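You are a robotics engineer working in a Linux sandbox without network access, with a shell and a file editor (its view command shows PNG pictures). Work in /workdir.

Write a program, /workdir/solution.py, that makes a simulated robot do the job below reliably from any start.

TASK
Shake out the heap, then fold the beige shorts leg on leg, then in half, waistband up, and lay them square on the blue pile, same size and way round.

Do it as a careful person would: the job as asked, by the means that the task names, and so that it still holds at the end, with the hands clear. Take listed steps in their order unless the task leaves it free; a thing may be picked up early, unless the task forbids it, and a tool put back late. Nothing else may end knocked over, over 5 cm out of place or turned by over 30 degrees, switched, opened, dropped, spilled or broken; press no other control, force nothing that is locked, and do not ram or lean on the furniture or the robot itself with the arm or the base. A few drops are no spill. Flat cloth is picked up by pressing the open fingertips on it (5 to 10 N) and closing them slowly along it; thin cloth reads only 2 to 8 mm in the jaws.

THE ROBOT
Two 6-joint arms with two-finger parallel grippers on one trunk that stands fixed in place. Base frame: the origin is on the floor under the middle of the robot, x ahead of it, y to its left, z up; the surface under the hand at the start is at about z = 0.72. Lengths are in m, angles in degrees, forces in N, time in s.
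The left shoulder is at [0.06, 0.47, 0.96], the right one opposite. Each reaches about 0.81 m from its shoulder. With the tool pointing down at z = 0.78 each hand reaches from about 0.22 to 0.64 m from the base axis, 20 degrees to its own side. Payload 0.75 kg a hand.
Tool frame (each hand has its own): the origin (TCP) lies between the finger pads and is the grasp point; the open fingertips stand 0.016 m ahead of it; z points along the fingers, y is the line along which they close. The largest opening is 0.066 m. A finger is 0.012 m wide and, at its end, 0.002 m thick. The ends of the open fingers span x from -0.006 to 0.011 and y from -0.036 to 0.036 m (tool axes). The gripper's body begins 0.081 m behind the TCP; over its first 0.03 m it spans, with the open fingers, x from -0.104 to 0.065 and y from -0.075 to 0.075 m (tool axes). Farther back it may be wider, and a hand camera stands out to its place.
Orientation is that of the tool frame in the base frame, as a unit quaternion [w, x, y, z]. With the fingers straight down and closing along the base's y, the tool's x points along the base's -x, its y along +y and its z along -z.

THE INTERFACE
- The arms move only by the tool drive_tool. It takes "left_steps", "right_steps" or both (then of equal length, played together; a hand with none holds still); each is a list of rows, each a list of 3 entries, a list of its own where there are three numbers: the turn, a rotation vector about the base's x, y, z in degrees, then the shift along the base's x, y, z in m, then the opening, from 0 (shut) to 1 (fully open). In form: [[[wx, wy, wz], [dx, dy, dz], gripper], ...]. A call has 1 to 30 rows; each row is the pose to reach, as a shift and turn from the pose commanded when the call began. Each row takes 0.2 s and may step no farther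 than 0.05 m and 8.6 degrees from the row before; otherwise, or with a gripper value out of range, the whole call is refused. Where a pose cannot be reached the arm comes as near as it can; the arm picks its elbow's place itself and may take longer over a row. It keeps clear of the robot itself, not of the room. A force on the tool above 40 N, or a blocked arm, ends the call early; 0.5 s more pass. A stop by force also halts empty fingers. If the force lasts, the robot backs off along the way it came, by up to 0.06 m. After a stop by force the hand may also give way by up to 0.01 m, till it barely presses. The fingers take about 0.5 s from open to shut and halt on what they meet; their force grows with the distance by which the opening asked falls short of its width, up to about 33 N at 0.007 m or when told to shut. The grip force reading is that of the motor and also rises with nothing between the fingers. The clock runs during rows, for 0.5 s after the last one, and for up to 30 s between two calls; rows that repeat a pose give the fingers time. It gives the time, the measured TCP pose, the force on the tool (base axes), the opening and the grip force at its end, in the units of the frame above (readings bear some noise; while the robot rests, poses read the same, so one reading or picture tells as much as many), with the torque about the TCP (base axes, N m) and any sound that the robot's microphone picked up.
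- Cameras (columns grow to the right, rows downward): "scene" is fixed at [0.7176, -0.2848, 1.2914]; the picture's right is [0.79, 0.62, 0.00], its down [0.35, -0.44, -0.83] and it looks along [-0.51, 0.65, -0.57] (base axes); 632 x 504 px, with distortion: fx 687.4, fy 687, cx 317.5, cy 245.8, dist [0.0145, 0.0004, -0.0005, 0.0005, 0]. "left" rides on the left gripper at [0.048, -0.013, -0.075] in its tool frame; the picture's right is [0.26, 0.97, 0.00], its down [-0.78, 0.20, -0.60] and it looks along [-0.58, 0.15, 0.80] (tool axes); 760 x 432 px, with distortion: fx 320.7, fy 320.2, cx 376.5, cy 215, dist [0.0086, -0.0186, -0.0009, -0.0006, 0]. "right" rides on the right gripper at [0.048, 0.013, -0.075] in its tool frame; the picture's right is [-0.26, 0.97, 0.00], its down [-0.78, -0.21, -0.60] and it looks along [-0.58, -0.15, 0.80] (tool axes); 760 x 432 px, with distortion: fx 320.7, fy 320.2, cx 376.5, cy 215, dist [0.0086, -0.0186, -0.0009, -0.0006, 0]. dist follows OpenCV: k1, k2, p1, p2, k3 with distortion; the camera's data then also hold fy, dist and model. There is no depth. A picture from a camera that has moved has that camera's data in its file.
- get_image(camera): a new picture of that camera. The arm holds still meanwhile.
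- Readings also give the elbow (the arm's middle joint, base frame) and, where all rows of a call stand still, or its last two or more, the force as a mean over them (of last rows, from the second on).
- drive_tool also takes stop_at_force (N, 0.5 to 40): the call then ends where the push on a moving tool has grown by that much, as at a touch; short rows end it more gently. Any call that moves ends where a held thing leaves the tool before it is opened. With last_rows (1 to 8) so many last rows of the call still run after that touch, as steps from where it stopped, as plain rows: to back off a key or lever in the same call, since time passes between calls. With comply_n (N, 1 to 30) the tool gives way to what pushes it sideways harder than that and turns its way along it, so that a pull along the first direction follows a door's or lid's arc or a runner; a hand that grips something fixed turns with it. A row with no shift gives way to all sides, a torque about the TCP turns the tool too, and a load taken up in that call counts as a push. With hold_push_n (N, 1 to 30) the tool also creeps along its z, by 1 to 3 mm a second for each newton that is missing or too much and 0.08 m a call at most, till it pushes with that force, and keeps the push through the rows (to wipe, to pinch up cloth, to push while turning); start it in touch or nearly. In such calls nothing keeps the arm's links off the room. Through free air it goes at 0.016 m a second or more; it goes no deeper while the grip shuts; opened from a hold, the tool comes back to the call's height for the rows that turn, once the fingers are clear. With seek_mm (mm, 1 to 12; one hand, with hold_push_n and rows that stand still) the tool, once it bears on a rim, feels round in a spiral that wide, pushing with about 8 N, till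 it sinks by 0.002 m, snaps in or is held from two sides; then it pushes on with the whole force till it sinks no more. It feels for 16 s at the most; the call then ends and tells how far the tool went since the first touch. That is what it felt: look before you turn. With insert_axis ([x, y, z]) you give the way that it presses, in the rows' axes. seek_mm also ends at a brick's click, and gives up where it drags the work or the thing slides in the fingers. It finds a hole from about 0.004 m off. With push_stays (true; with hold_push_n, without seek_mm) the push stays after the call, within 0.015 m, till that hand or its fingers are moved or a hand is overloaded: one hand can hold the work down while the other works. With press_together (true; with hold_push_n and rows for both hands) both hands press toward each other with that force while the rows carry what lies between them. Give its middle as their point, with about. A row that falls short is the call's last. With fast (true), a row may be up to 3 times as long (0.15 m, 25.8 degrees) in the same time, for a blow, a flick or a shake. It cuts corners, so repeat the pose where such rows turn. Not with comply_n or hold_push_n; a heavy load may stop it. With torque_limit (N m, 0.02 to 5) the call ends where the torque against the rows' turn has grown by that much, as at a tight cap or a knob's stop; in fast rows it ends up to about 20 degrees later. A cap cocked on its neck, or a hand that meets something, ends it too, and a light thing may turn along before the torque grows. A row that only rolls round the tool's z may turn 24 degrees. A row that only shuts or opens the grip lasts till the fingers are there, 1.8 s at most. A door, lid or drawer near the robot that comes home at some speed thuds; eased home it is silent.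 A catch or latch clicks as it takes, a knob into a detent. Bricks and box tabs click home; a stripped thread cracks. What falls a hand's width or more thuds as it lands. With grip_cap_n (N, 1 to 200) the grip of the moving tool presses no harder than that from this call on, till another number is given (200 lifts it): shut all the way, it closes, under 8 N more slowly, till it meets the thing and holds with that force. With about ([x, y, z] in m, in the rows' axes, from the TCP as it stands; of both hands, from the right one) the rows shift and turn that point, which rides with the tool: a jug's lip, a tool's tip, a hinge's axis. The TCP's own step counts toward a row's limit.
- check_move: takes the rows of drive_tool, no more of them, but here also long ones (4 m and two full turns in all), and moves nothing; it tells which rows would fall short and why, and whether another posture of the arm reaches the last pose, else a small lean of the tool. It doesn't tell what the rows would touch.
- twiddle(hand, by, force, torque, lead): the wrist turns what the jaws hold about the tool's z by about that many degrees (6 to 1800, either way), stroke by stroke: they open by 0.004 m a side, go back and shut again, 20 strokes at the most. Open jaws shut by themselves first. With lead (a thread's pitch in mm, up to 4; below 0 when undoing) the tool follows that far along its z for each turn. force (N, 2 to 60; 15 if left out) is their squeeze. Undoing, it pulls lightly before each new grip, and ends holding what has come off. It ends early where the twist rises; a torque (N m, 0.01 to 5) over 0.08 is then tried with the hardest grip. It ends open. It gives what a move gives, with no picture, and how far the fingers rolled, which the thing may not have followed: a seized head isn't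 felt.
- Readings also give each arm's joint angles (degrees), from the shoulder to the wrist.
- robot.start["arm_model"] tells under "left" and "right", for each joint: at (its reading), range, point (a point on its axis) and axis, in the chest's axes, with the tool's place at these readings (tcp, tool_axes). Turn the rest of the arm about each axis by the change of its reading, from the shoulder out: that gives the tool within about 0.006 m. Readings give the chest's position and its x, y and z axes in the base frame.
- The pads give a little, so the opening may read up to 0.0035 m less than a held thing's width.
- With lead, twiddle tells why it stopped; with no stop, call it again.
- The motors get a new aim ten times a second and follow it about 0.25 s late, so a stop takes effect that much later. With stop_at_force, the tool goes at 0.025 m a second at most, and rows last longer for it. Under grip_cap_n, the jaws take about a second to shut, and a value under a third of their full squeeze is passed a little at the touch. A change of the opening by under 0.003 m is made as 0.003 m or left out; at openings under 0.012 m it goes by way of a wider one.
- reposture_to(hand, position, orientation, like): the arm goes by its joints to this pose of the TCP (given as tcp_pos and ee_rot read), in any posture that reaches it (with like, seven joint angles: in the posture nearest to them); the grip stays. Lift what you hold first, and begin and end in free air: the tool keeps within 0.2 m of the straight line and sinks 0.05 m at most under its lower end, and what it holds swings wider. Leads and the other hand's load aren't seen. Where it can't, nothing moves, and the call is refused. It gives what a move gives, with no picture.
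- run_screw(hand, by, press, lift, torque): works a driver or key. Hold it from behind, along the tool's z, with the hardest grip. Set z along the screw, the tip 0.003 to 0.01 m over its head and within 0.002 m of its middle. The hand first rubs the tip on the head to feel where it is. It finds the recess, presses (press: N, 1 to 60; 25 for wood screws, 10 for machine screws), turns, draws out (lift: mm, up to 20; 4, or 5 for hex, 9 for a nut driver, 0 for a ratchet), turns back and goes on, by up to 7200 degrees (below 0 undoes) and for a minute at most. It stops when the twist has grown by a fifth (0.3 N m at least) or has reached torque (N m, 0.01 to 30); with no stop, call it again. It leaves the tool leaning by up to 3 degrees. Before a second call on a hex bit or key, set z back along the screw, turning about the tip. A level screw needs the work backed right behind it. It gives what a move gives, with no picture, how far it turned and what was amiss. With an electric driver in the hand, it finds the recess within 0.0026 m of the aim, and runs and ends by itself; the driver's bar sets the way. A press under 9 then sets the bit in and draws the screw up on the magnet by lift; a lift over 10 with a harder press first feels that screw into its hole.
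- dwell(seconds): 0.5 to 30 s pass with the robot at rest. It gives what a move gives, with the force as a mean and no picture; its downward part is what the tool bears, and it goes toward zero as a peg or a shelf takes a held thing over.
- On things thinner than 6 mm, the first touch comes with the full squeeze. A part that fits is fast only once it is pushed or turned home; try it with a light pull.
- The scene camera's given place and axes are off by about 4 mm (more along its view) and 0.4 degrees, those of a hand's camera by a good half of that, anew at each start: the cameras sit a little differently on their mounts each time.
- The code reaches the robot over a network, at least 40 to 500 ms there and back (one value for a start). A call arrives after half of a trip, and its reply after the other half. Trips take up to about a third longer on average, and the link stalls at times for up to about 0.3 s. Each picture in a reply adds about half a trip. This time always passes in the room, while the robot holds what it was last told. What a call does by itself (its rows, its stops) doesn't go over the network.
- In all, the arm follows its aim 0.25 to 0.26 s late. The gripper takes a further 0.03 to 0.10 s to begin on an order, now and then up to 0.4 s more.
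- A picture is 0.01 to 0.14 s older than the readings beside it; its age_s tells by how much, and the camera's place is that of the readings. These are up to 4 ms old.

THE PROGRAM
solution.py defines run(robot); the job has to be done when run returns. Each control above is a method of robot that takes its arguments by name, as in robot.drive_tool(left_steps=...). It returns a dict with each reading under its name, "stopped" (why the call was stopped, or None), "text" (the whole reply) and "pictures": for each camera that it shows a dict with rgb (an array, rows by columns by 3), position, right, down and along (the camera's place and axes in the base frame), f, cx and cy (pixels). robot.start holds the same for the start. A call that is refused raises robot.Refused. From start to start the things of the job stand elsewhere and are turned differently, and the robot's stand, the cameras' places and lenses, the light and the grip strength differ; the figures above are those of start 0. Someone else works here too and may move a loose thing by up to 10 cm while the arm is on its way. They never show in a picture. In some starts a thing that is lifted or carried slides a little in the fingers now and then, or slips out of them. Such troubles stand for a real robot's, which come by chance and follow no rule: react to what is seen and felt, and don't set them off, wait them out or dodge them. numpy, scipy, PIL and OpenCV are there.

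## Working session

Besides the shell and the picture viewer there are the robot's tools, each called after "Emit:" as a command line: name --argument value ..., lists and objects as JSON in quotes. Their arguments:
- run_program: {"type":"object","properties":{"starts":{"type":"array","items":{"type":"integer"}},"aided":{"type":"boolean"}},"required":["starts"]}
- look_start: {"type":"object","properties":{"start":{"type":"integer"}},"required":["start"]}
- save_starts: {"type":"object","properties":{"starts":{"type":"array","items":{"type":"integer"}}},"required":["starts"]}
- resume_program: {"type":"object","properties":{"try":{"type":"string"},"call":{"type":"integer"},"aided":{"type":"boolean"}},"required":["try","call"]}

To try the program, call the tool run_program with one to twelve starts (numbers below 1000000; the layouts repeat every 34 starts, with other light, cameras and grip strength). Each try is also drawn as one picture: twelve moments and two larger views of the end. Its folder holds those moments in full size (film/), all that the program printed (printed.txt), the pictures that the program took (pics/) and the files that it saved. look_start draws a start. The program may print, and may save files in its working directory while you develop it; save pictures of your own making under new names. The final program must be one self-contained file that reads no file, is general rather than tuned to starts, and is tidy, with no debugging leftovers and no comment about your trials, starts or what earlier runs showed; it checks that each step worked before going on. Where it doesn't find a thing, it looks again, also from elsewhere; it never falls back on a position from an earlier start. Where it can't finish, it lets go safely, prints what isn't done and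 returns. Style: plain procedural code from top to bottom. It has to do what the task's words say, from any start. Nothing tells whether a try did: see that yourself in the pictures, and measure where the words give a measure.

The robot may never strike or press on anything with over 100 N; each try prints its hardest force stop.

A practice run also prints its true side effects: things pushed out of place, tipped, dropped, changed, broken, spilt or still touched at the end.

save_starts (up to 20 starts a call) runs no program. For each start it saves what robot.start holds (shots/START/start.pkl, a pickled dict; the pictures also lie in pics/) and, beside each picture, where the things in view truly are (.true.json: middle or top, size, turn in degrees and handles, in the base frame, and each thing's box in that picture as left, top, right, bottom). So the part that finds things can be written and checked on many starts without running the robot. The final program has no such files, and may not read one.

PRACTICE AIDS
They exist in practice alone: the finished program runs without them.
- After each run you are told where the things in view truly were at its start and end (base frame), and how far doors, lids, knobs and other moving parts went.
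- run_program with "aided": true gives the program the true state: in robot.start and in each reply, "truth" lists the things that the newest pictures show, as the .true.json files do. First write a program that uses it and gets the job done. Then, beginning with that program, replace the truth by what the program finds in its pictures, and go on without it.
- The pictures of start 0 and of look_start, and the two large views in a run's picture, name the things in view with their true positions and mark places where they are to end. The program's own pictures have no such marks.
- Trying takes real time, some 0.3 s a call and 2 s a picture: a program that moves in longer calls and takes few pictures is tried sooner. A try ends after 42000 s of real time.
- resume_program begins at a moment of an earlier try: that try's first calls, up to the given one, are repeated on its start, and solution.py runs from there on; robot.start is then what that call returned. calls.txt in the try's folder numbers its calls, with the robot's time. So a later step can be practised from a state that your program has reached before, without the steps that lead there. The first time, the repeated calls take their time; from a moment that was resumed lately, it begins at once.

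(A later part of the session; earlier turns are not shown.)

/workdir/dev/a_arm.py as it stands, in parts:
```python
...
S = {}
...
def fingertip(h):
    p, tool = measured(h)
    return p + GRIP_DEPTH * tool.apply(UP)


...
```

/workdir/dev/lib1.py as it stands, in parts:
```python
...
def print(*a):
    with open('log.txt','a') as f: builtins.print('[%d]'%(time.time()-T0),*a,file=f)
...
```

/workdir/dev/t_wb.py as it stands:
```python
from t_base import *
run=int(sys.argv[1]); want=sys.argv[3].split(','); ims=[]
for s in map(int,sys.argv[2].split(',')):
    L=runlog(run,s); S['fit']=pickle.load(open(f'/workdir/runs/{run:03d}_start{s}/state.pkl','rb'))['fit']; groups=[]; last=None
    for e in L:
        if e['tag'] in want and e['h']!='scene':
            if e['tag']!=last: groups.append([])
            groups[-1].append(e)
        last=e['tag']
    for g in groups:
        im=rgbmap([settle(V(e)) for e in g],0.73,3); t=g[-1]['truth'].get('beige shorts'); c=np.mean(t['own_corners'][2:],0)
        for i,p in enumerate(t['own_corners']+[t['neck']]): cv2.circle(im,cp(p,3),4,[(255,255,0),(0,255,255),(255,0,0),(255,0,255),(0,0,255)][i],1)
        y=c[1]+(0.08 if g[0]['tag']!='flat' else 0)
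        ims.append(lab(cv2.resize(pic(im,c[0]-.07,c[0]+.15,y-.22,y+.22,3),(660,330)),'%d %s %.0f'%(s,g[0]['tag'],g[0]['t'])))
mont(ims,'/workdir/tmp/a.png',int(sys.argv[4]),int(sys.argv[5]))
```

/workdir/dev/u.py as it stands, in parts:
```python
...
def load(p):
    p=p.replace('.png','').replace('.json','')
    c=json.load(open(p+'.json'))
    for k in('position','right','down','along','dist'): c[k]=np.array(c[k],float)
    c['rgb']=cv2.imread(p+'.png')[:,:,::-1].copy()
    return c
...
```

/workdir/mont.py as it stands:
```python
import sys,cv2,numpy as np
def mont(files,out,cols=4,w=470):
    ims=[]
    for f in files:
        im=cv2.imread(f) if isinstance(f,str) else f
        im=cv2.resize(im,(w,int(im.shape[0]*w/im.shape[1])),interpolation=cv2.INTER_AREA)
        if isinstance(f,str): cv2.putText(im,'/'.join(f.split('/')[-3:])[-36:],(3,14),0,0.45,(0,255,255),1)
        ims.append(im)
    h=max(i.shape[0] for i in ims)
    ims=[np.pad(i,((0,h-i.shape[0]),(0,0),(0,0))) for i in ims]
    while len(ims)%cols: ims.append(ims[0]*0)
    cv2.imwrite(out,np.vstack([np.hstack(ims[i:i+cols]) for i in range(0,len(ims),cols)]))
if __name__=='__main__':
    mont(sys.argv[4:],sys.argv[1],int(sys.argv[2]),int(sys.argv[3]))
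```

```bash
cd /workdir; cat dev/show.py; cat dev/t_top.py; cat dev/u.py; cat dev/mock.py
```

```text
import sys;sys.path.insert(0,'/workdir/dev')
from u import *
run=int(sys.argv[1]); starts=map(int,sys.argv[2].split(',')); want=sys.argv[3].split(','); ims=[]
for s in starts:
    for e in runlog(run,s):
        if e['tag'] in want or e['tag']+':'+e['h'][0] in want:
            im=cv2.imread(e['file'])
            if e['h']=='scene': im=np.pad(cv2.resize(im,(542,432)),((0,0),(0,218),(0,0)))
            else: im=im[::-1,::-1]
            ims.append(lab(im,'%d %s %s %.0f'%(s,e['tag'],e['h'][0],e['t'])))
mont(ims,'/workdir/tmp/a.png',int(sys.argv[4]),int(sys.argv[5]))
from t_base import *
run=int(sys.argv[1]); want=sys.argv[3].split(','); box=list(map(float,sys.argv[4].split(','))); ims=[]
for s in map(int,sys.argv[2].split(',')):
    L=runlog(run,s); S['fit']=pickle.load(open(f'/workdir/runs/{run:03d}_start{s}/state.pkl','rb'))['fit']; groups=[]; last=None
    for e in L:
        if e['tag'] in want and e['h']!='scene':
            if e['tag']!=last: groups.append([])
            groups[-1].append(e)
        last=e['tag']
    for g in groups:
        W=[settle(V(e)) for e in g]; z=0.77 if g[0]['tag'] in('end','pile','check') else 0.726; im=rgbmap(W,z); t=g[-1]['truth'].get('beige shorts'); c=np.array(t['centre'][:2])
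        if z>.75: c=np.array(g[-1]['truth']['pile board']['centre'][:2])
        for i,p in enumerate(t['own_corners']): cv2.circle(im,cp(p),4,[(255,255,0),(0,255,255),(255,0,0),(255,0,255)][i],1)
        ims.append(lab(cv2.resize(pic(np.pad(im,((0,200),(0,200),(0,0))),max(c[0]-box[0],.08),max(c[0]-box[0],.08)+2*box[0],c[1]-box[1],c[1]+box[1]),(int(box[1]*2000),int(box[0]*2000))),'%d %s %.0f'%(s,g[0]['tag'],g[0]['t'])))
mont(ims,'/workdir/tmp/a.png',int(sys.argv[5]),int(sys.argv[6]))
import json,cv2,numpy as np,glob,sys
sys.path.insert(0,'/workdir')
from mont import mont
def load(p):
    p=p.replace('.png','').replace('.json','')
    c=json.load(open(p+'.json'))
    for k in('position','right','down','along','dist'): c[k]=np.array(c[k],float)
    c['rgb']=cv2.imread(p+'.png')[:,:,::-1].copy()
    return c
def proj(c,P):
    P=np.asarray(P,float);d=P-c['position']
    z=np.maximum(d@c['along'],1e-4);x=d@c['right']/z;y=d@c['down']/z
    k1,k2,p1,p2,k3=c['dist'];r=np.minimum(x*x+y*y,2.5);g=1+k1*r+k2*r*r+k3*r**3
    return np.stack([c['cx']+c['f']*(x*g+2*p1*x*y+p2*(r+2*x*x)),c['cy']+c['fy']*(y*g+p1*(r+2*y*y)+2*p2*x*y)],-1)
def unproj(c,uv,z):
    K=np.array([[c['f'],0,c['cx']],[0,c['fy'],c['cy']],[0,0,1]])
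    n=cv2.undistortPoints(np.array(uv,float).reshape(-1,1,2),K,c['dist']).reshape(-1,2)
    d=n[:,:1]*c['right']+n[:,1:]*c['down']+c['along']
    return c['position']+d*((z-c['position'][2])/d[:,2])[:,None]
def ortho(c,z=0.72,x0=0.1,x1=1.0,y0=-0.6,y1=1.1,s=0.002,grid=True):
    X,Y=np.meshgrid(np.arange(x1,x0,-s),np.arange(y1,y0,-s),indexing='ij')
    uv=proj(c,np.stack([X,Y,X*0+z],-1)).astype(np.float32)
    im=cv2.remap(c['rgb'][:,:,::-1],uv[...,0],uv[...,1],cv2.INTER_LINEAR)
    if grid:
        for x in np.arange(np.ceil(x0*10),x1*10):
            for y in np.arange(np.ceil(y0*10),y1*10):
                cv2.drawMarker(im,(int(round((y1-y/10)/s)),int(round((x1-x/10)/s))),(0,0,255),0,5)
            cv2.putText(im,'%.1f'%(x/10),(0,int((x1-x/10)/s)),0,0.4,(0,255,255))
        for y in np.arange(np.ceil(y0*10),y1*10): cv2.putText(im,'%.1f'%(y/10),(int((y1-y/10)/s)-8,im.shape[0]-4),0,0.4,(0,255,255))
    return im
import pickle
def runlog(run,s):
    d=f'/workdir/runs/{run:03d}_start{s}'; L=pickle.load(open(d+'/log.pkl','rb'))
    fs={h:sorted(glob.glob(d+f'/pics/*_{h}.png')) for h in('left','right','scene')}
    for e in L: e['file']=fs[e['h']].pop(0)
    return L
def lab(im,t):
    im=im.copy(); cv2.putText(im,t,(4,24),0,0.8,(0,0,0),4); cv2.putText(im,t,(4,24),0,0.8,(0,255,255),2); return im
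import sys,pickle,json,numpy as np,os,time
from scipy.spatial.transform import Rotation as Rot
sys.path.insert(0,'/workdir/dev')
import lib0
from u import runlog,load
class R:
    class Refused(Exception): pass
    def __init__(s,n):
        s.start=pickle.load(open(f'/workdir/shots/{n}/start.pkl','rb')); s.r=dict(s.start); s.n=n; s.L=[e for e in runlog(9,n) if e['tag']=='survey']
        s.c={h:(np.array(s.r[h+'_tcp_pos']),Rot.from_quat(np.roll(s.r[h+'_ee_rot'],-1))) for h in('left','right')}; s.t=time.time()
    def drive_tool(s,fast=False,**k):
        r=dict(s.r); n=0
        if time.time()-s.t>1.2: print('   compute',round(time.time()-s.t,1),g['D']['tag'])
        assert not (fast and 'hold_push_n' in k)
        for h in('left','right'):
            rows=k.get(h+'_steps')
            if rows is None: continue
            assert 1<=len(rows)<=30 and n in(0,len(rows)); n=len(rows)
            p0,R0=s.c[h];pp,RR=p0,R0;bad=0
            for w,d,gr in rows:
                p=p0+d;Q=Rot.from_rotvec(np.radians(w))*R0
                assert np.linalg.norm(p-pp)<=(0.15 if fast else 0.05) and np.degrees((Q*RR.inv()).magnitude())<=(25.8 if fast else 8.6)
                if not lib0.ok(h,p,Q) and not bad: print(s.n,'t',round(r['time_s'],1),g['D']['tag'],'unreach',h,p.round(3),lib0.ik(h,p,Q));bad=1
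                pp,RR=p,Q
            if 'hold_push_n' in k: p=p-[0,0,0.003]
            s.c[h]=(p-[0,0,0.005*('hold_push_n' in k)],Q)
            r[h+'_tcp_pos']=p.tolist();r[h+'_ee_rot']=lib0.r2q(Q);r[h+'_width']=max(gr*0.066,0.004)
        if s.L: r.update({k:v for k,v in s.L[0]['reply'].items() if 'joint' in k})
        r['time_s']+=0.2*n+0.7;s.r=r;s.t=time.time();return dict(r)
    def get_image(s,camera):
        if s.L: s.last=s.L.pop(0)
        s.r['time_s']+=0.3
        return {'pictures':{camera:load(s.last['file'])},'truth':[]}
def fake(g):
    real=g['find_cloth']; rp=g['find_pile']; S=g['S']; A=np.array
    def find_cloth(views):
        t=g['D']['tag']
        if t=='survey': g['KEEP']=real(views[-2:]); return real(views)
        if t=='heap':
            w=A(r.last['truth']['beige shorts']['own_corners'][3][:2]); sg=1 if w[0]>S['middle'][0] else -1; w=w+sg*0.016*g['towards'](18)
            P=[w,w+sg*.15*g['towards'](153),w+sg*.21*g['towards'](198),w+sg*.15*g['towards'](243)]; S['hints']=[w]
        if t=='fan': h=S['hints'][0]; P=[h,h+[-.3,-.02],h+[-.31,.2],h+[-.1,.15]]
        if t=='legs': P=g['within'](g['folding_place'](),[[0,0],[.21,-.05],[.21,-.31],[0,-.27]])
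        if t=='flat': a,b=S['hints']; P=[a,b,b+[.04,0],b+[.25,-.07],b+[.44,-.07],a+[.44,.07],a+[.25,.07],a+[.04,0]]; g['AB']=a,b
        if t=='leg': a,b=g['AB']; a=(a+b)/2; P=[a,b,b+[.04,0],b+[.25,-.07],b+[.44,-.07],a+[.44,.2],a+[.1,0]]
        if t=='folded': P=g['within'](S['place'],[[0,0],[.275,0],[.275,-.18],[.21,-.2],[.21,-.31],[0,-.27]])
        m=g['polygon_mask'](A(P)); return m,~m
    g['find_cloth']=find_cloth; g['cloth_shift']=lambda *a:np.zeros(2); g['find_pile']=lambda v:rp(v) if g['D']['tag']=='survey' else g['box_mask'](S['pile'])
    g['settle']=lambda v:v; g['MOCK']=1
os.chdir('/workdir/tmp')
for n in map(int,sys.argv[1:]):
    if os.path.exists('log.txt'): os.remove('log.txt')
    g={};exec(compile(open('/workdir/solution.py').read(),'/workdir/solution.py','exec'),g); r=R(n); fake(g); g['run'](r); print(n,'time',round(r.r['time_s']),g['D']['tag']); os.system('grep -E "no tool|legs" log.txt | tail -2')
```

```bash
cd /workdir; python3 dev/show.py 18 0,14,10,3 z 3 1800; cp tmp/a.png tmp/a1.png; python3 dev/show.py 18 0,14,10,3 stack,legs 4 1800; cp tmp/a.png tmp/a2.png; cd dev; python3 t_top.py 18 0,14,10,3,1 flat,leg 0.33,0.38 4 1800; cp ../tmp/a.png ../tmp/a3.png
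```

```text
(no output)
```

View /workdir/tmp/a1.png

```text
read_image /workdir/tmp/a1.png failed: ret.returncode=1, ret.stderr=b'convert: the picture is 5400x4092 pixels; each side may be at most 4096\n'
```

View /workdir/tmp/a2.png

```text
read_image /workdir/tmp/a2.png failed: ret.returncode=1, ret.stderr=b'convert: the picture is 7200x4092 pixels; each side may be at most 4096\n'
```

View /workdir/tmp/a3.png

```text
read_image /workdir/tmp/a3.png failed: ret.returncode=1, ret.stderr=b'convert: the picture is 7200x4689 pixels; each side may be at most 4096\n'
```

```bash
cd /workdir; python3 -c "
import cv2
for n in ('a1','a2','a3'):
    im=cv2.imread(f'tmp/{n}.png'); s=1800/im.shape[1]; cv2.imwrite(f'tmp/{n}.png',cv2.resize(im,None,fx=s,fy=s,interpolation=cv2.INTER_AREA))"
```

```text
(no output)
```

View /workdir/tmp/a1.png

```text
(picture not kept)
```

View /workdir/tmp/a2.png

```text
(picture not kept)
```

View /workdir/tmp/a3.png

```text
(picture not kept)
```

```bash
cd /workdir/dev; python3 t_top.py 18 0,1,6,8,12,14,10,21,3,5,17,27 fan 0.28,0.34 6 320
```

```text
(no output)
```

View /workdir/tmp/a.png

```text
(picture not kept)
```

```bash
cd /workdir; cat > tmp/q.py <<'E'
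import sys;sys.path.insert(0,'/workdir/dev')
from u import *
import os,re
for d in sorted(glob.glob('/workdir/runs/01[2-8]_start*')):
    if not os.path.exists(d+'/log.pkl'): continue
    L=pickle.load(open(d+'/log.pkl','rb')); last=None
    for i,e in enumerate(L):
        t=e['truth'].get('beige shorts')
        if e['tag']=='spread':
            c=np.array(t['own_corners']); r=e['reply']; l,rr=np.array(r['left_tcp_pos']),np.array(r['right_tcp_pos'])
            print(d[14:],'t%.0f'%e['t'],'tcp %.3f W %.3f sag %.3f'%(np.linalg.norm(l-rr),np.linalg.norm(c[2]-c[3]),c[2:,2].mean()-t['neck'][2]),'w %.1f %.1f'%(r['left_width']*1e3,r['right_width']*1e3),'HH %.2f'%np.linalg.norm(c[0]-c[1]),end=' | ')
            f=[x for x in L[i:i+6] if x['tag']=='flat']
            if f:
                t=f[-1]['truth']['beige shorts']; c=np.array(t['own_corners']); print('flat W %.3f z %.3f %.3f open %.2f'%(np.linalg.norm(c[2]-c[3]),c[2,2],c[3,2],t['lies_open']),end='')
            print()
E
python3 tmp/q.py; python3 dev/show.py 18 0,14,10,3,1,21 spread 4 480
```

```text
012_start0 t59 tcp 0.331 W 0.338 sag -0.002 w 2.9 4.7 HH 0.36 | flat W 0.338 z 0.722 0.744 open 0.77
012_start1 t60 tcp 0.334 W 0.333 sag 0.049 w 3.8 8.4 HH 0.41 | flat W 0.340 z 0.733 0.744 open 0.78
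012_start21 t90 tcp 0.314 W 0.344 sag -0.015 w 2.6 4.6 HH 0.34 | 
012_start3 t93 tcp 0.336 W 0.337 sag 0.026 w 3.2 2.9 HH 0.42 | flat W 0.339 z 0.722 0.749 open 0.79
012_start6 t76 tcp 0.334 W 0.348 sag 0.029 w 2.9 9.7 HH 0.42 | 
012_start8 t74 tcp 0.318 W 0.308 sag 0.030 w 3.0 3.0 HH 0.14 | flat W 0.329 z 0.767 0.727 open 0.36
012_start8 t98 tcp 0.336 W 0.326 sag 0.031 w 3.8 3.0 HH 0.11 | flat W 0.341 z 0.755 0.728 open 0.38
012_start8 t123 tcp 0.340 W 0.328 sag 0.032 w 3.4 2.3 HH 0.20 | flat W 0.346 z 0.752 0.723 open 0.40
017_start0 t74 tcp 0.220 W 0.200 sag 0.117 w 4.3 2.0 HH 0.11 | flat W 0.173 z 0.791 0.760 open 0.22
017_start1 t58 tcp 0.327 W 0.298 sag 0.093 w 2.9 3.5 HH 0.46 | flat W 0.310 z 0.732 0.741 open 0.63
017_start12 t79 tcp 0.222 W 0.201 sag 0.107 w 3.0 1.9 HH 0.14 | flat W 0.134 z 0.784 0.739 open 0.26
017_start17 t62 tcp 0.322 W 0.297 sag 0.095 w 3.0 2.0 HH 0.37 | flat W 0.299 z 0.742 0.742 open 0.50
017_start17 t89 tcp 0.327 W 0.318 sag 0.071 w 3.0 3.7 HH 0.40 | flat W 0.318 z 0.735 0.737 open 0.58
017_start21 t80 tcp 0.315 W 0.285 sag 0.001 w 3.0 1.9 HH 0.38 | flat W 0.282 z 0.722 0.753 open 0.56
017_start21 t111 tcp 0.331 W 0.290 sag 0.033 w 3.0 1.8 HH 0.42 | flat W 0.297 z 0.722 0.744 open 0.61
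017_start3 t62 tcp 0.284 W 0.256 sag 0.081 w 2.9 1.9 HH 0.27 | flat W 0.327 z 0.751 0.739 open 0.46
017_start5 t59 tcp 0.231 W 0.209 sag 0.091 w 2.9 2.1 HH 0.19 | flat W 0.117 z 0.752 0.733 open 0.24
017_start6 t100 tcp 0.230 W 0.211 sag 0.111 w 2.9 2.0 HH 0.19 | flat W 0.194 z 0.777 0.788 open 0.25
017_start8 t58 tcp 0.329 W 0.306 sag 0.081 w 2.7 2.7 HH 0.42 | flat W 0.319 z 0.737 0.738 open 0.60
018_start0 t77 tcp 0.322 W 0.309 sag 0.087 w 2.5 2.0 HH 0.40 | flat W 0.316 z 0.743 0.738 open 0.73
018_start1 t86 tcp 0.321 W 0.311 sag 0.077 w 2.9 2.9 HH 0.18 | flat W 0.344 z 0.735 0.743 open 0.45
018_start1 t114 tcp 0.332 W 0.368 sag -0.008 w 3.5 4.6 HH 0.19 | flat W 0.367 z 0.734 0.751 open 0.44
018_start1 t139 tcp 0.341 W 0.370 sag 0.006 w 2.0 7.2 HH 0.42 | flat W 0.368 z 0.724 0.740 open 0.88
018_start10 t64 tcp 0.324 W 0.286 sag 0.077 w 2.9 4.1 HH 0.39 | flat W 0.311 z 0.740 0.739 open 0.80
018_start14 t62 tcp 0.327 W 0.326 sag 0.083 w 2.6 2.0 HH 0.38 | flat W 0.350 z 0.730 0.737 open 0.72
018_start21 t95 tcp 0.308 W 0.329 sag 0.031 w 3.0 1.8 HH 0.27 | 
018_start3 t61 tcp 0.335 W 0.334 sag 0.071 w 2.9 2.9 HH 0.47 | flat W 0.350 z 0.728 0.735 open 0.81
```

View /workdir/tmp/a.png

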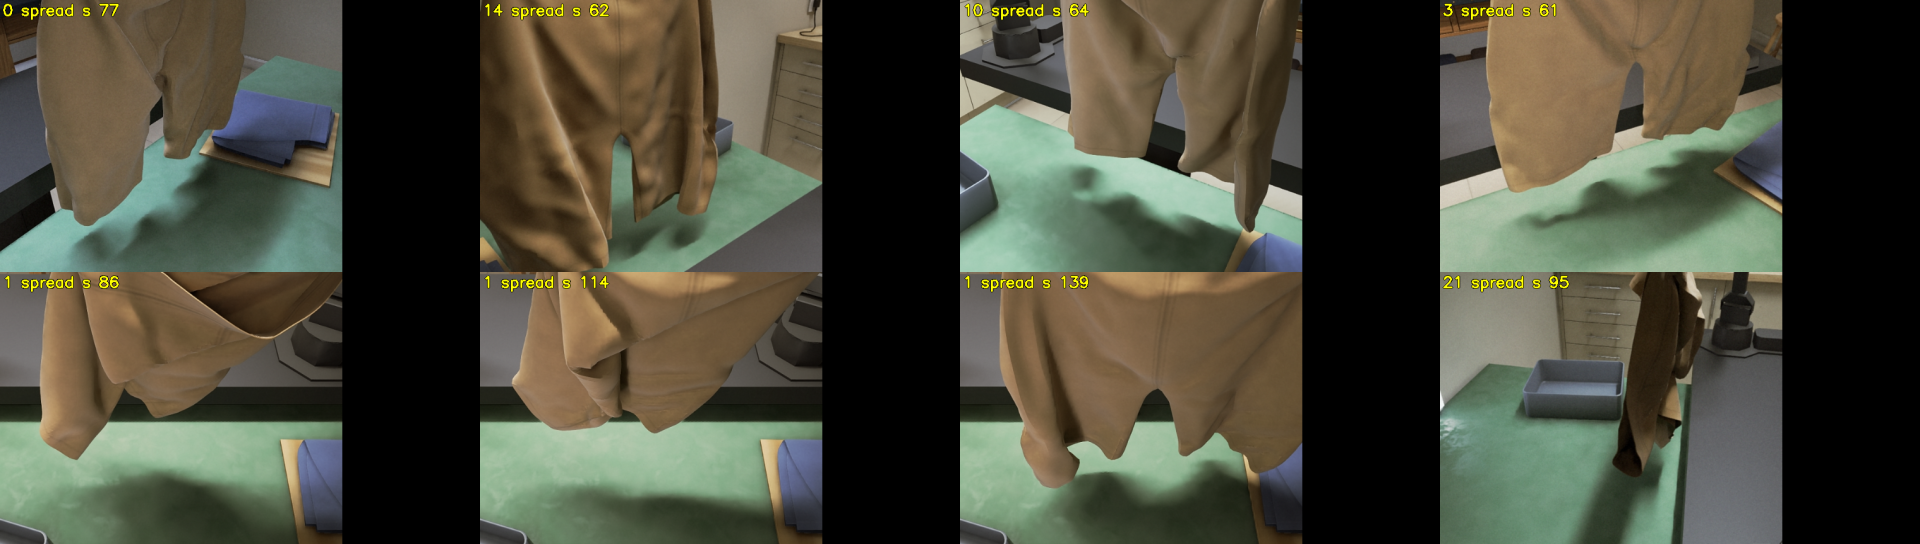

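```bash
cd /workdir/dev; cat t_base.py; cat > ../tmp/q.py <<'E'
import sys;sys.path.insert(0,'/workdir/dev')
from t_base import *
import os,re
for d in sorted(glob.glob('/workdir/runs/01[2-8]_start*')):
    if not os.path.exists(d+'/log.pkl'): continue
    L=pickle.load(open(d+'/log.pkl','rb')); S['fit']=pickle.load(open(d+'/state.pkl','rb'))['fit']
    for i,e in enumerate(L):
        t=e['truth'].get('beige shorts')
        if e['tag']=='spread':
            c=np.array(t['own_corners']); S['reply']=e['reply']; l,r=fingertip('left'),fingertip('right')
            if np.linalg.norm(l-r)>.29: print(d[14:],'t%.0f'%e['t'],'tips %.3f'%np.linalg.norm(l-r),'W1-l',((c[3]-l)*1e3).round(),'W2-r',((c[2]-r)*1e3).round(),'neck',((t['neck']-(l+r)/2)*1e3).round())
E
python3 ../tmp/q.py; python3 t_wb.py 18 0,14,10,3,1 flat 2 900
```

```text
import sys,time;sys.path.insert(0,'/workdir/dev')
from u import *
import os
for f in ('a_arm','b_see','c_find'):
    if os.path.exists(f'/workdir/dev/{f}.py'): exec(compile(open(f'/workdir/dev/{f}.py').read(),f'/workdir/dev/{f}.py','exec'))
def note(*a): pass
np.set_printoptions(precision=2,suppress=True,linewidth=220,legacy='1.25')
def V(e):
    S['reply']=e['reply']; v=make_view(e['h'],load(e['file'])); v['tag']=e['tag']; v['truth']=e['truth']; return v
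def setup(run,s,fresh=False):
    L=runlog(run,s); f=f'/workdir/tmp/fit_{run}_{s}.pkl'
    if os.path.exists(f) and not fresh: S['fit']=pickle.load(open(f,'rb')); return L
    W=[V(e) for e in L if e['tag'] in('start','survey')]; t=time.time()
    S['fit']={'table':guess_table(W),'scene':np.zeros(6),'left':np.zeros(12),'right':np.zeros(12)}; t0=S['fit']['table'].copy()
    calibrate(W,(0.15,0.08,0.04)); S['fit']['board']=b0=guess_board(W,fit_box(find_pile(W))); calibrate(W,(0.04,0.02))
    b=[e for e in L if e['tag']=='survey'][-1]['truth'].get('pile board'); B=S['fit']['board']
    if b: print(s,'%.1fs'%(time.time()-t),'table',S['fit']['table'].round(3),'init',((t0-S['fit']['table'])[:4]*1000).round(),'board0',((b0[:2]-b['centre'][:2])*1000).round(),'err',((B[:2]-b['centre'][:2])*1000).round(),(B[2:4]*1000).round(),round((B[4]-b['yaw']+45)%90-45,1))
    pickle.dump(S['fit'],open(f,'wb')); return L
def pic(im,x0,x1,y0,y1,k=2):
    a,b=np.round(to_cell([[x0,y0],[x1,y1]])).astype(int); a=np.maximum(a,0)
    return np.ascontiguousarray(im[a[1]*k:b[1]*k,a[0]*k:b[0]*k].transpose(1,0,2)[::-1,::-1,::-1])
def rgbmap(W,z,k=2):
    rows,cols=np.mgrid[0:MAP_SHAPE[0]*k,0:MAP_SHAPE[1]*k]/k; P=np.dstack([to_table(np.dstack([cols,rows])),np.full(rows.shape,z)]).astype(np.float32); out=np.zeros(P.shape,np.uint8)
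    for v in W[::-1]:
        uv=project(v,P).astype(np.float32); m=cv2.remap(v['kind'],uv,None,0,borderValue=HIDDEN); m=(m!=HIDDEN)&((m!=0)|(out.sum(2)==0)); out[m]=cv2.remap(v['rgb'],uv,None,1)[m]
    return out
def cp(p,k=2): return tuple(np.round(to_cell(p)*k).astype(int).tolist())
def poly(im,P,col,k=2,closed=True): cv2.polylines(im,[np.int32(np.round(to_cell(P)*k))],closed,col,1)
012_start0 t59 tips 0.323 W1-l [20. -3. -0.] W2-r [ -2. -17.   8.] neck [ 27. -39.   6.]
012_start1 t60 tips 0.325 W1-l [ 2.  8. -7.] W2-r [ 5. -1. -1.] neck [ 59.  -6. -53.]
012_start21 t90 tips 0.314 W1-l [10. -9. -7.] W2-r [  6. -39. -18.] neck [ 10. -52.   2.]
012_start3 t93 tips 0.320 W1-l [  0.   0. -15.] W2-r [ -8. -16.   8.] neck [ 42. -25. -29.]
012_start6 t76 tips 0.323 W1-l [ 0.  8. -4.] W2-r [  1. -17.  -0.] neck [ 54.  -3. -31.]
012_start8 t74 tips 0.306 W1-l [  9.   4. -14.] W2-r [  52.  102. -233.] neck [  14.   28. -154.]
012_start8 t98 tips 0.325 W1-l [12. 21. -8.] W2-r [  44.  133. -242.] neck [  14.   65. -156.]
012_start8 t123 tips 0.328 W1-l [ 5. 16. -3.] W2-r [  43.  185. -287.] neck [  14.  107. -177.]
017_start1 t58 tips 0.316 W1-l [ 15. -25.  -1.] W2-r [ 5. -6. -9.] neck [ 70. -13. -99.]
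017_start17 t62 tips 0.314 W1-l [ 17. -14.  -4.] W2-r [ 18.   3. -15.] neck [  92.   -0. -105.]
017_start17 t89 tips 0.318 W1-l [-1. -6. 13.] W2-r [-2. -6.  4.] neck [ 72.  -8. -62.]
017_start21 t80 tips 0.315 W1-l [  9. -10.  -5.] W2-r [18. 21. 14.] neck [ 11. -53.   4.]
017_start21 t111 tips 0.331 W1-l [-10. -37.   8.] W2-r [-30.   6. -17.] neck [-23. -49. -38.]
017_start8 t58 tips 0.316 W1-l [ 22. -22.  -1.] W2-r [  5. -12.  -7.] neck [ 84. -15. -85.]
018_start0 t77 tips 0.314 W1-l [ 21. -23.  -0.] W2-r [  9. -18.  -4.] neck [ 84. -12. -89.]
018_start1 t86 tips 0.312 W1-l [ 2.  1. -6.] W2-r [ 15.   2. -11.] neck [ 66.  20. -86.]
018_start1 t114 tips 0.323 W1-l [ 0. 23. 11.] W2-r [ -2. -21. -13.] neck [11.  1.  7.]
018_start1 t139 tips 0.331 W1-l [-3. 21.  5.] W2-r [ -7. -18.  -0.] neck [-12.  -2.  -4.]
018_start10 t64 tips 0.314 W1-l [ 16. -36.   1.] W2-r [  5.  -7. -10.] neck [ 95. -27. -81.]
018_start14 t62 tips 0.318 W1-l [-0. -3. -7.] W2-r [  6. -11.  -9.] neck [ 66.  -2. -92.]
018_start21 t95 tips 0.307 W1-l [  8. -11.  -0.] W2-r [  70.  295. -314.] neck [  48.  144. -189.]
018_start3 t61 tips 0.317 W1-l [ 5. -6. -9.] W2-r [ -6. -22.   9.] neck [ 52. -18. -71.]
```

View /workdir/tmp/a.png

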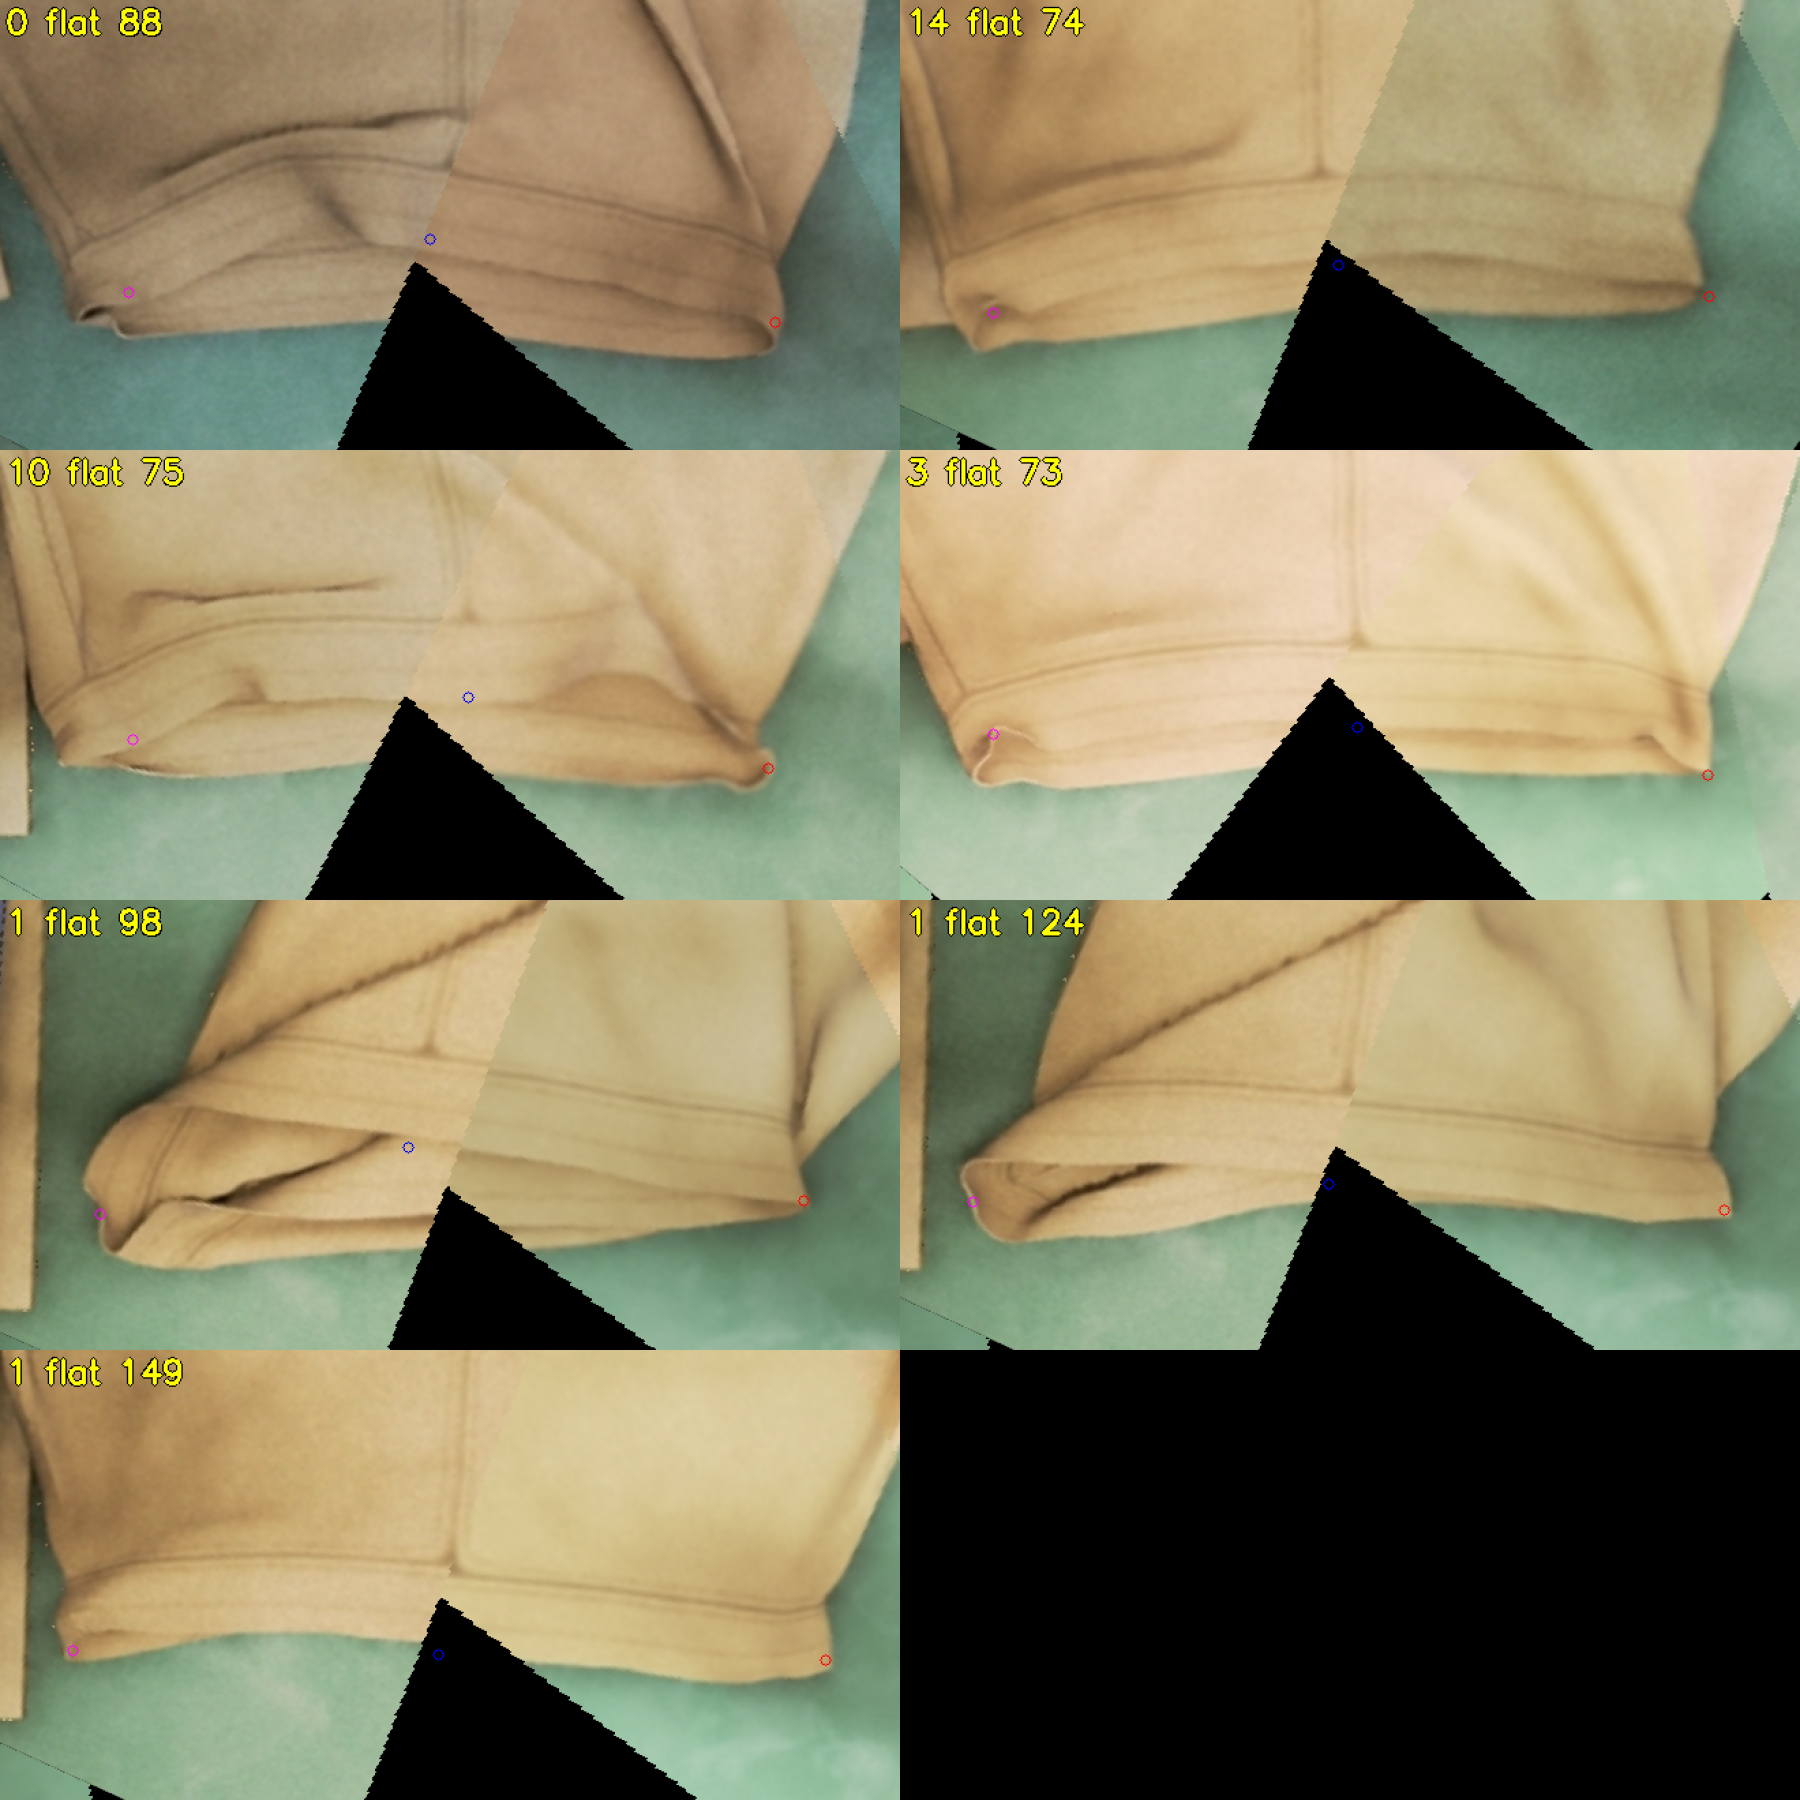

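```bash
cd /workdir; grep -lE "\] folded" runs/0*/log.txt; for f in runs/017*/log.txt; do echo $f $(grep -oE "TWISTS[^)]*\)|'TWIST[^,]*,|'DRAG[^,]*,|hang W2az.*" $f | tr '\n' ' '); done; grep -hE "TRUTH (folded|end)" runs/01[2-7]*/log.txt | sed -E 's/, /,/g; s/\b0\././g' | cut -c1-260; cd dev;  python3 t_top.py 17 1,8,17,21 folded,end 0.25,0.27 5 380
```

```text
runs/009_start0/log.txt
runs/009_start12/log.txt
runs/009_start14/log.txt
runs/009_start27/log.txt
runs/009_start8/log.txt
runs/012_start0/log.txt
runs/012_start1/log.txt
runs/017_start1/log.txt
runs/017_start17/log.txt
runs/017_start8/log.txt
runs/017_start0/log.txt 'DRAG': -75, hang W2az -110 H1 -54 H2 29 W2 [-0.042, -0.127, -0.315] hang W2az 154 H1 116 H2 111 W2 [-0.196, 0.101, -0.069] hang W2az -82 H1 -152 H2 -112 W2 [0.023, -0.176, -0.003] hang W2az 119 H1 -92 H2 112 W2 [0.023, 0.041, -0.578] hang W2az 156 H1 -72 H2 -162 W2 [-0.026, 0.044, -0.582]
runs/017_start1/log.txt 'DRAG': -58, hang W2az -157 H1 -60 H2 75 W2 [-0.107, -0.047, -0.32]
runs/017_start10/log.txt 'DRAG': -75, hang W2az 173 H1 -80 H2 100 W2 [-0.098, -0.004, -0.32] hang W2az 179 H1 -59 H2 104 W2 [-0.101, -0.019, -0.32] hang W2az 175 H1 121 H2 135 W2 [-0.166, 0.023, -0.083]
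runs/017_start12/log.txt 'DRAG': -75, hang W2az 129 H1 -164 H2 -102 W2 [-0.073, 0.074, -0.307] hang W2az 143 H1 106 H2 99 W2 [-0.215, 0.147, -0.082]
runs/017_start14/log.txt 'DRAG': -58, hang W2az 173 H1 -73 H2 105 W2 [-0.088, -0.02, -0.325] hang W2az 154 H1 109 H2 132 W2 [-0.259, 0.095, -0.119] hang W2az 175 H1 -98 H2 81 W2 [-0.102, -0.012, -0.332]
runs/017_start17/log.txt 'DRAG': -75, hang W2az -173 H1 -53 H2 152 W2 [-0.093, -0.028, -0.31]
runs/017_start21/log.txt 'DRAG': -58, hang W2az -145 H1 -43 H2 110 W2 [-0.088, -0.07, -0.317]
runs/017_start27/log.txt 'DRAG': -58, hang W2az 175 H1 -82 H2 64 W2 [-0.114, -0.009, -0.323] hang W2az 169 H1 -66 H2 83 W2 [-0.092, -0.004, -0.329] hang W2az 172 H1 141 H2 141 W2 [-0.287, 0.014, -0.105]
runs/017_start3/log.txt 'DRAG': -75, hang W2az -107 H1 -14 H2 -149 W2 [-0.032, -0.122, -0.313] hang W2az -54 H1 -42 H2 115 W2 [0.07, -0.096, -0.286] hang W2az -67 H1 78 H2 -127 W2 [0.0, -0.057, -0.314] hang W2az 134 H1 125 H2 120 W2 [-0.174, 0.174, -0.108]
runs/017_start5/log.txt 'DRAG': -58, hang W2az -91 H1 44 H2 93 W2 [0.008, -0.134, -0.31] hang W2az -80 H1 94 H2 167 W2 [-0.012, -0.012, -0.006] hang W2az 125 H1 87 H2 168 W2 [0.024, 0.028, -0.047] hang W2az -79 H1 161 H2 168 W2 [-0.04, 0.014, -0.018]
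runs/017_start6/log.txt 'DRAG': -75, hang W2az -134 H1 -93 H2 28 W2 [-0.09, -0.091, -0.313] hang W2az -79 H1 -11 H2 109 W2 [0.022, -0.116, -0.322]
runs/017_start8/log.txt 'DRAG': -58, hang W2az -115 H1 -34 H2 40 W2 [-0.064, -0.126, -0.312]
[1736|120.3]   TRUTH folded [[.496,-.046,.733],[.456,.018,.721],[.462,.045,.781],[.537,.047,.73]] neck [.493,.175,.748] top .782 open .27  [[.286,-.041,.735],[.496,-.076,.733],[.505,.193,.74],[.297,.2,.735]]
[2011|141.9]   TRUTH end [[.472,.274,.729],[.468,.331,.721],[.527,.625,.779],[.494,.534,.762]] neck [.424,.628,.775] top .812 open .29  [[.345,.641,.791],[.442,.247,.721],[.561,.413,.743],[.444,.694,.766]]
[1717|122.0]   TRUTH folded [[.483,-.028,.736],[.453,.069,.721],[.485,.044,.751],[.527,.059,.739]] neck [.499,.199,.741] top .765 open .3  [[.277,.244,.733],[.316,-.054,.73],[.483,-.031,.723],[.427,.275,.725]]
[2009|143.7]   TRUTH end [[.541,.434,.74],[.505,.464,.761],[.547,.52,.794],[.564,.531,.753]] neck [.439,.574,.763] top .814 open .24  [[.312,.65,.774],[.388,.369,.776],[.545,.428,.752],[.429,.668,.775]]
[1956|175.7]   TRUTH folded [[.368,-.234,.74],[.375,-.197,.722],[.571,-.026,.749],[.576,-.033,.744]] neck [.547,.104,.724] top .764 open .33  [[.3,.072,.732],[.284,-.211,.733],[.595,-.036,.74],[.552,.125,.733]]
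[2288|200.4]   TRUTH end [[.389,.229,.778],[.392,.244,.762],[.569,.461,.768],[.582,.449,.748]] neck [.517,.572,.724] top .801 open .31  [[.292,.534,.777],[.309,.255,.78],[.596,.44,.743],[.519,.597,.74]]
[2469|217.6]   TRUTH end [[.307,.243,.77],[.345,.246,.761],[.556,.442,.773],[.566,.428,.748]] neck [.529,.561,.727] top .797 open .31  [[.244,.345,.777],[.338,.235,.763],[.578,.418,.74],[.531,.587,.728]]
[2476|220.6]   TRUTH end [[.307,.243,.77],[.345,.246,.761],[.556,.442,.773],[.566,.428,.748]] neck [.529,.561,.727] top .797 open .31  [[.244,.345,.777],[.338,.235,.763],[.578,.418,.74],[.531,.587,.728]]
[2568|232.9]   TRUTH end [[.309,.241,.768],[.346,.246,.761],[.562,.444,.769],[.57,.431,.742]] neck [.529,.561,.726] top .8 open .31  [[.297,.547,.777],[.286,.252,.764],[.58,.422,.732],[.533,.587,.739]]
[1587|119.1]   TRUTH folded [[.447,-.074,.721],[.426,-.082,.721],[.533,-.032,.752],[.57,-.001,.731]] neck [.539,.122,.73] top .768 open .3  [[.304,.15,.732],[.274,-.11,.73],[.582,-.018,.725],[.551,.143,.736]]
[1872|145.5]   TRUTH end [[.474,.486,.773],[.448,.419,.762],[.512,.537,.795],[.55,.57,.762]] neck [.497,.684,.77] top .802 open .3  [[.266,.68,.774],[.266,.431,.786],[.447,.402,.774],[.504,.705,.773]]
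[2023|161.3]   TRUTH end [[.476,.486,.773],[.45,.419,.762],[.513,.532,.795],[.551,.57,.762]] neck [.496,.683,.772] top .799 open .3  [[.264,.673,.777],[.273,.419,.789],[.449,.402,.774],[.529,.683,.767]]
[2031|163.9]   TRUTH end [[.476,.486,.773],[.45,.419,.762],[.513,.532,.795],[.551,.57,.762]] neck [.496,.683,.772] top .799 open .3  [[.264,.673,.777],[.273,.419,.789],[.449,.402,.774],[.529,.683,.767]]
[2173|175.6]   TRUTH end [[.477,.486,.773],[.45,.419,.762],[.521,.536,.793],[.552,.571,.756]] neck [.497,.684,.77] top .803 open .29  [[.268,.674,.779],[.295,.414,.765],[.569,.555,.753],[.504,.705,.774]]
```

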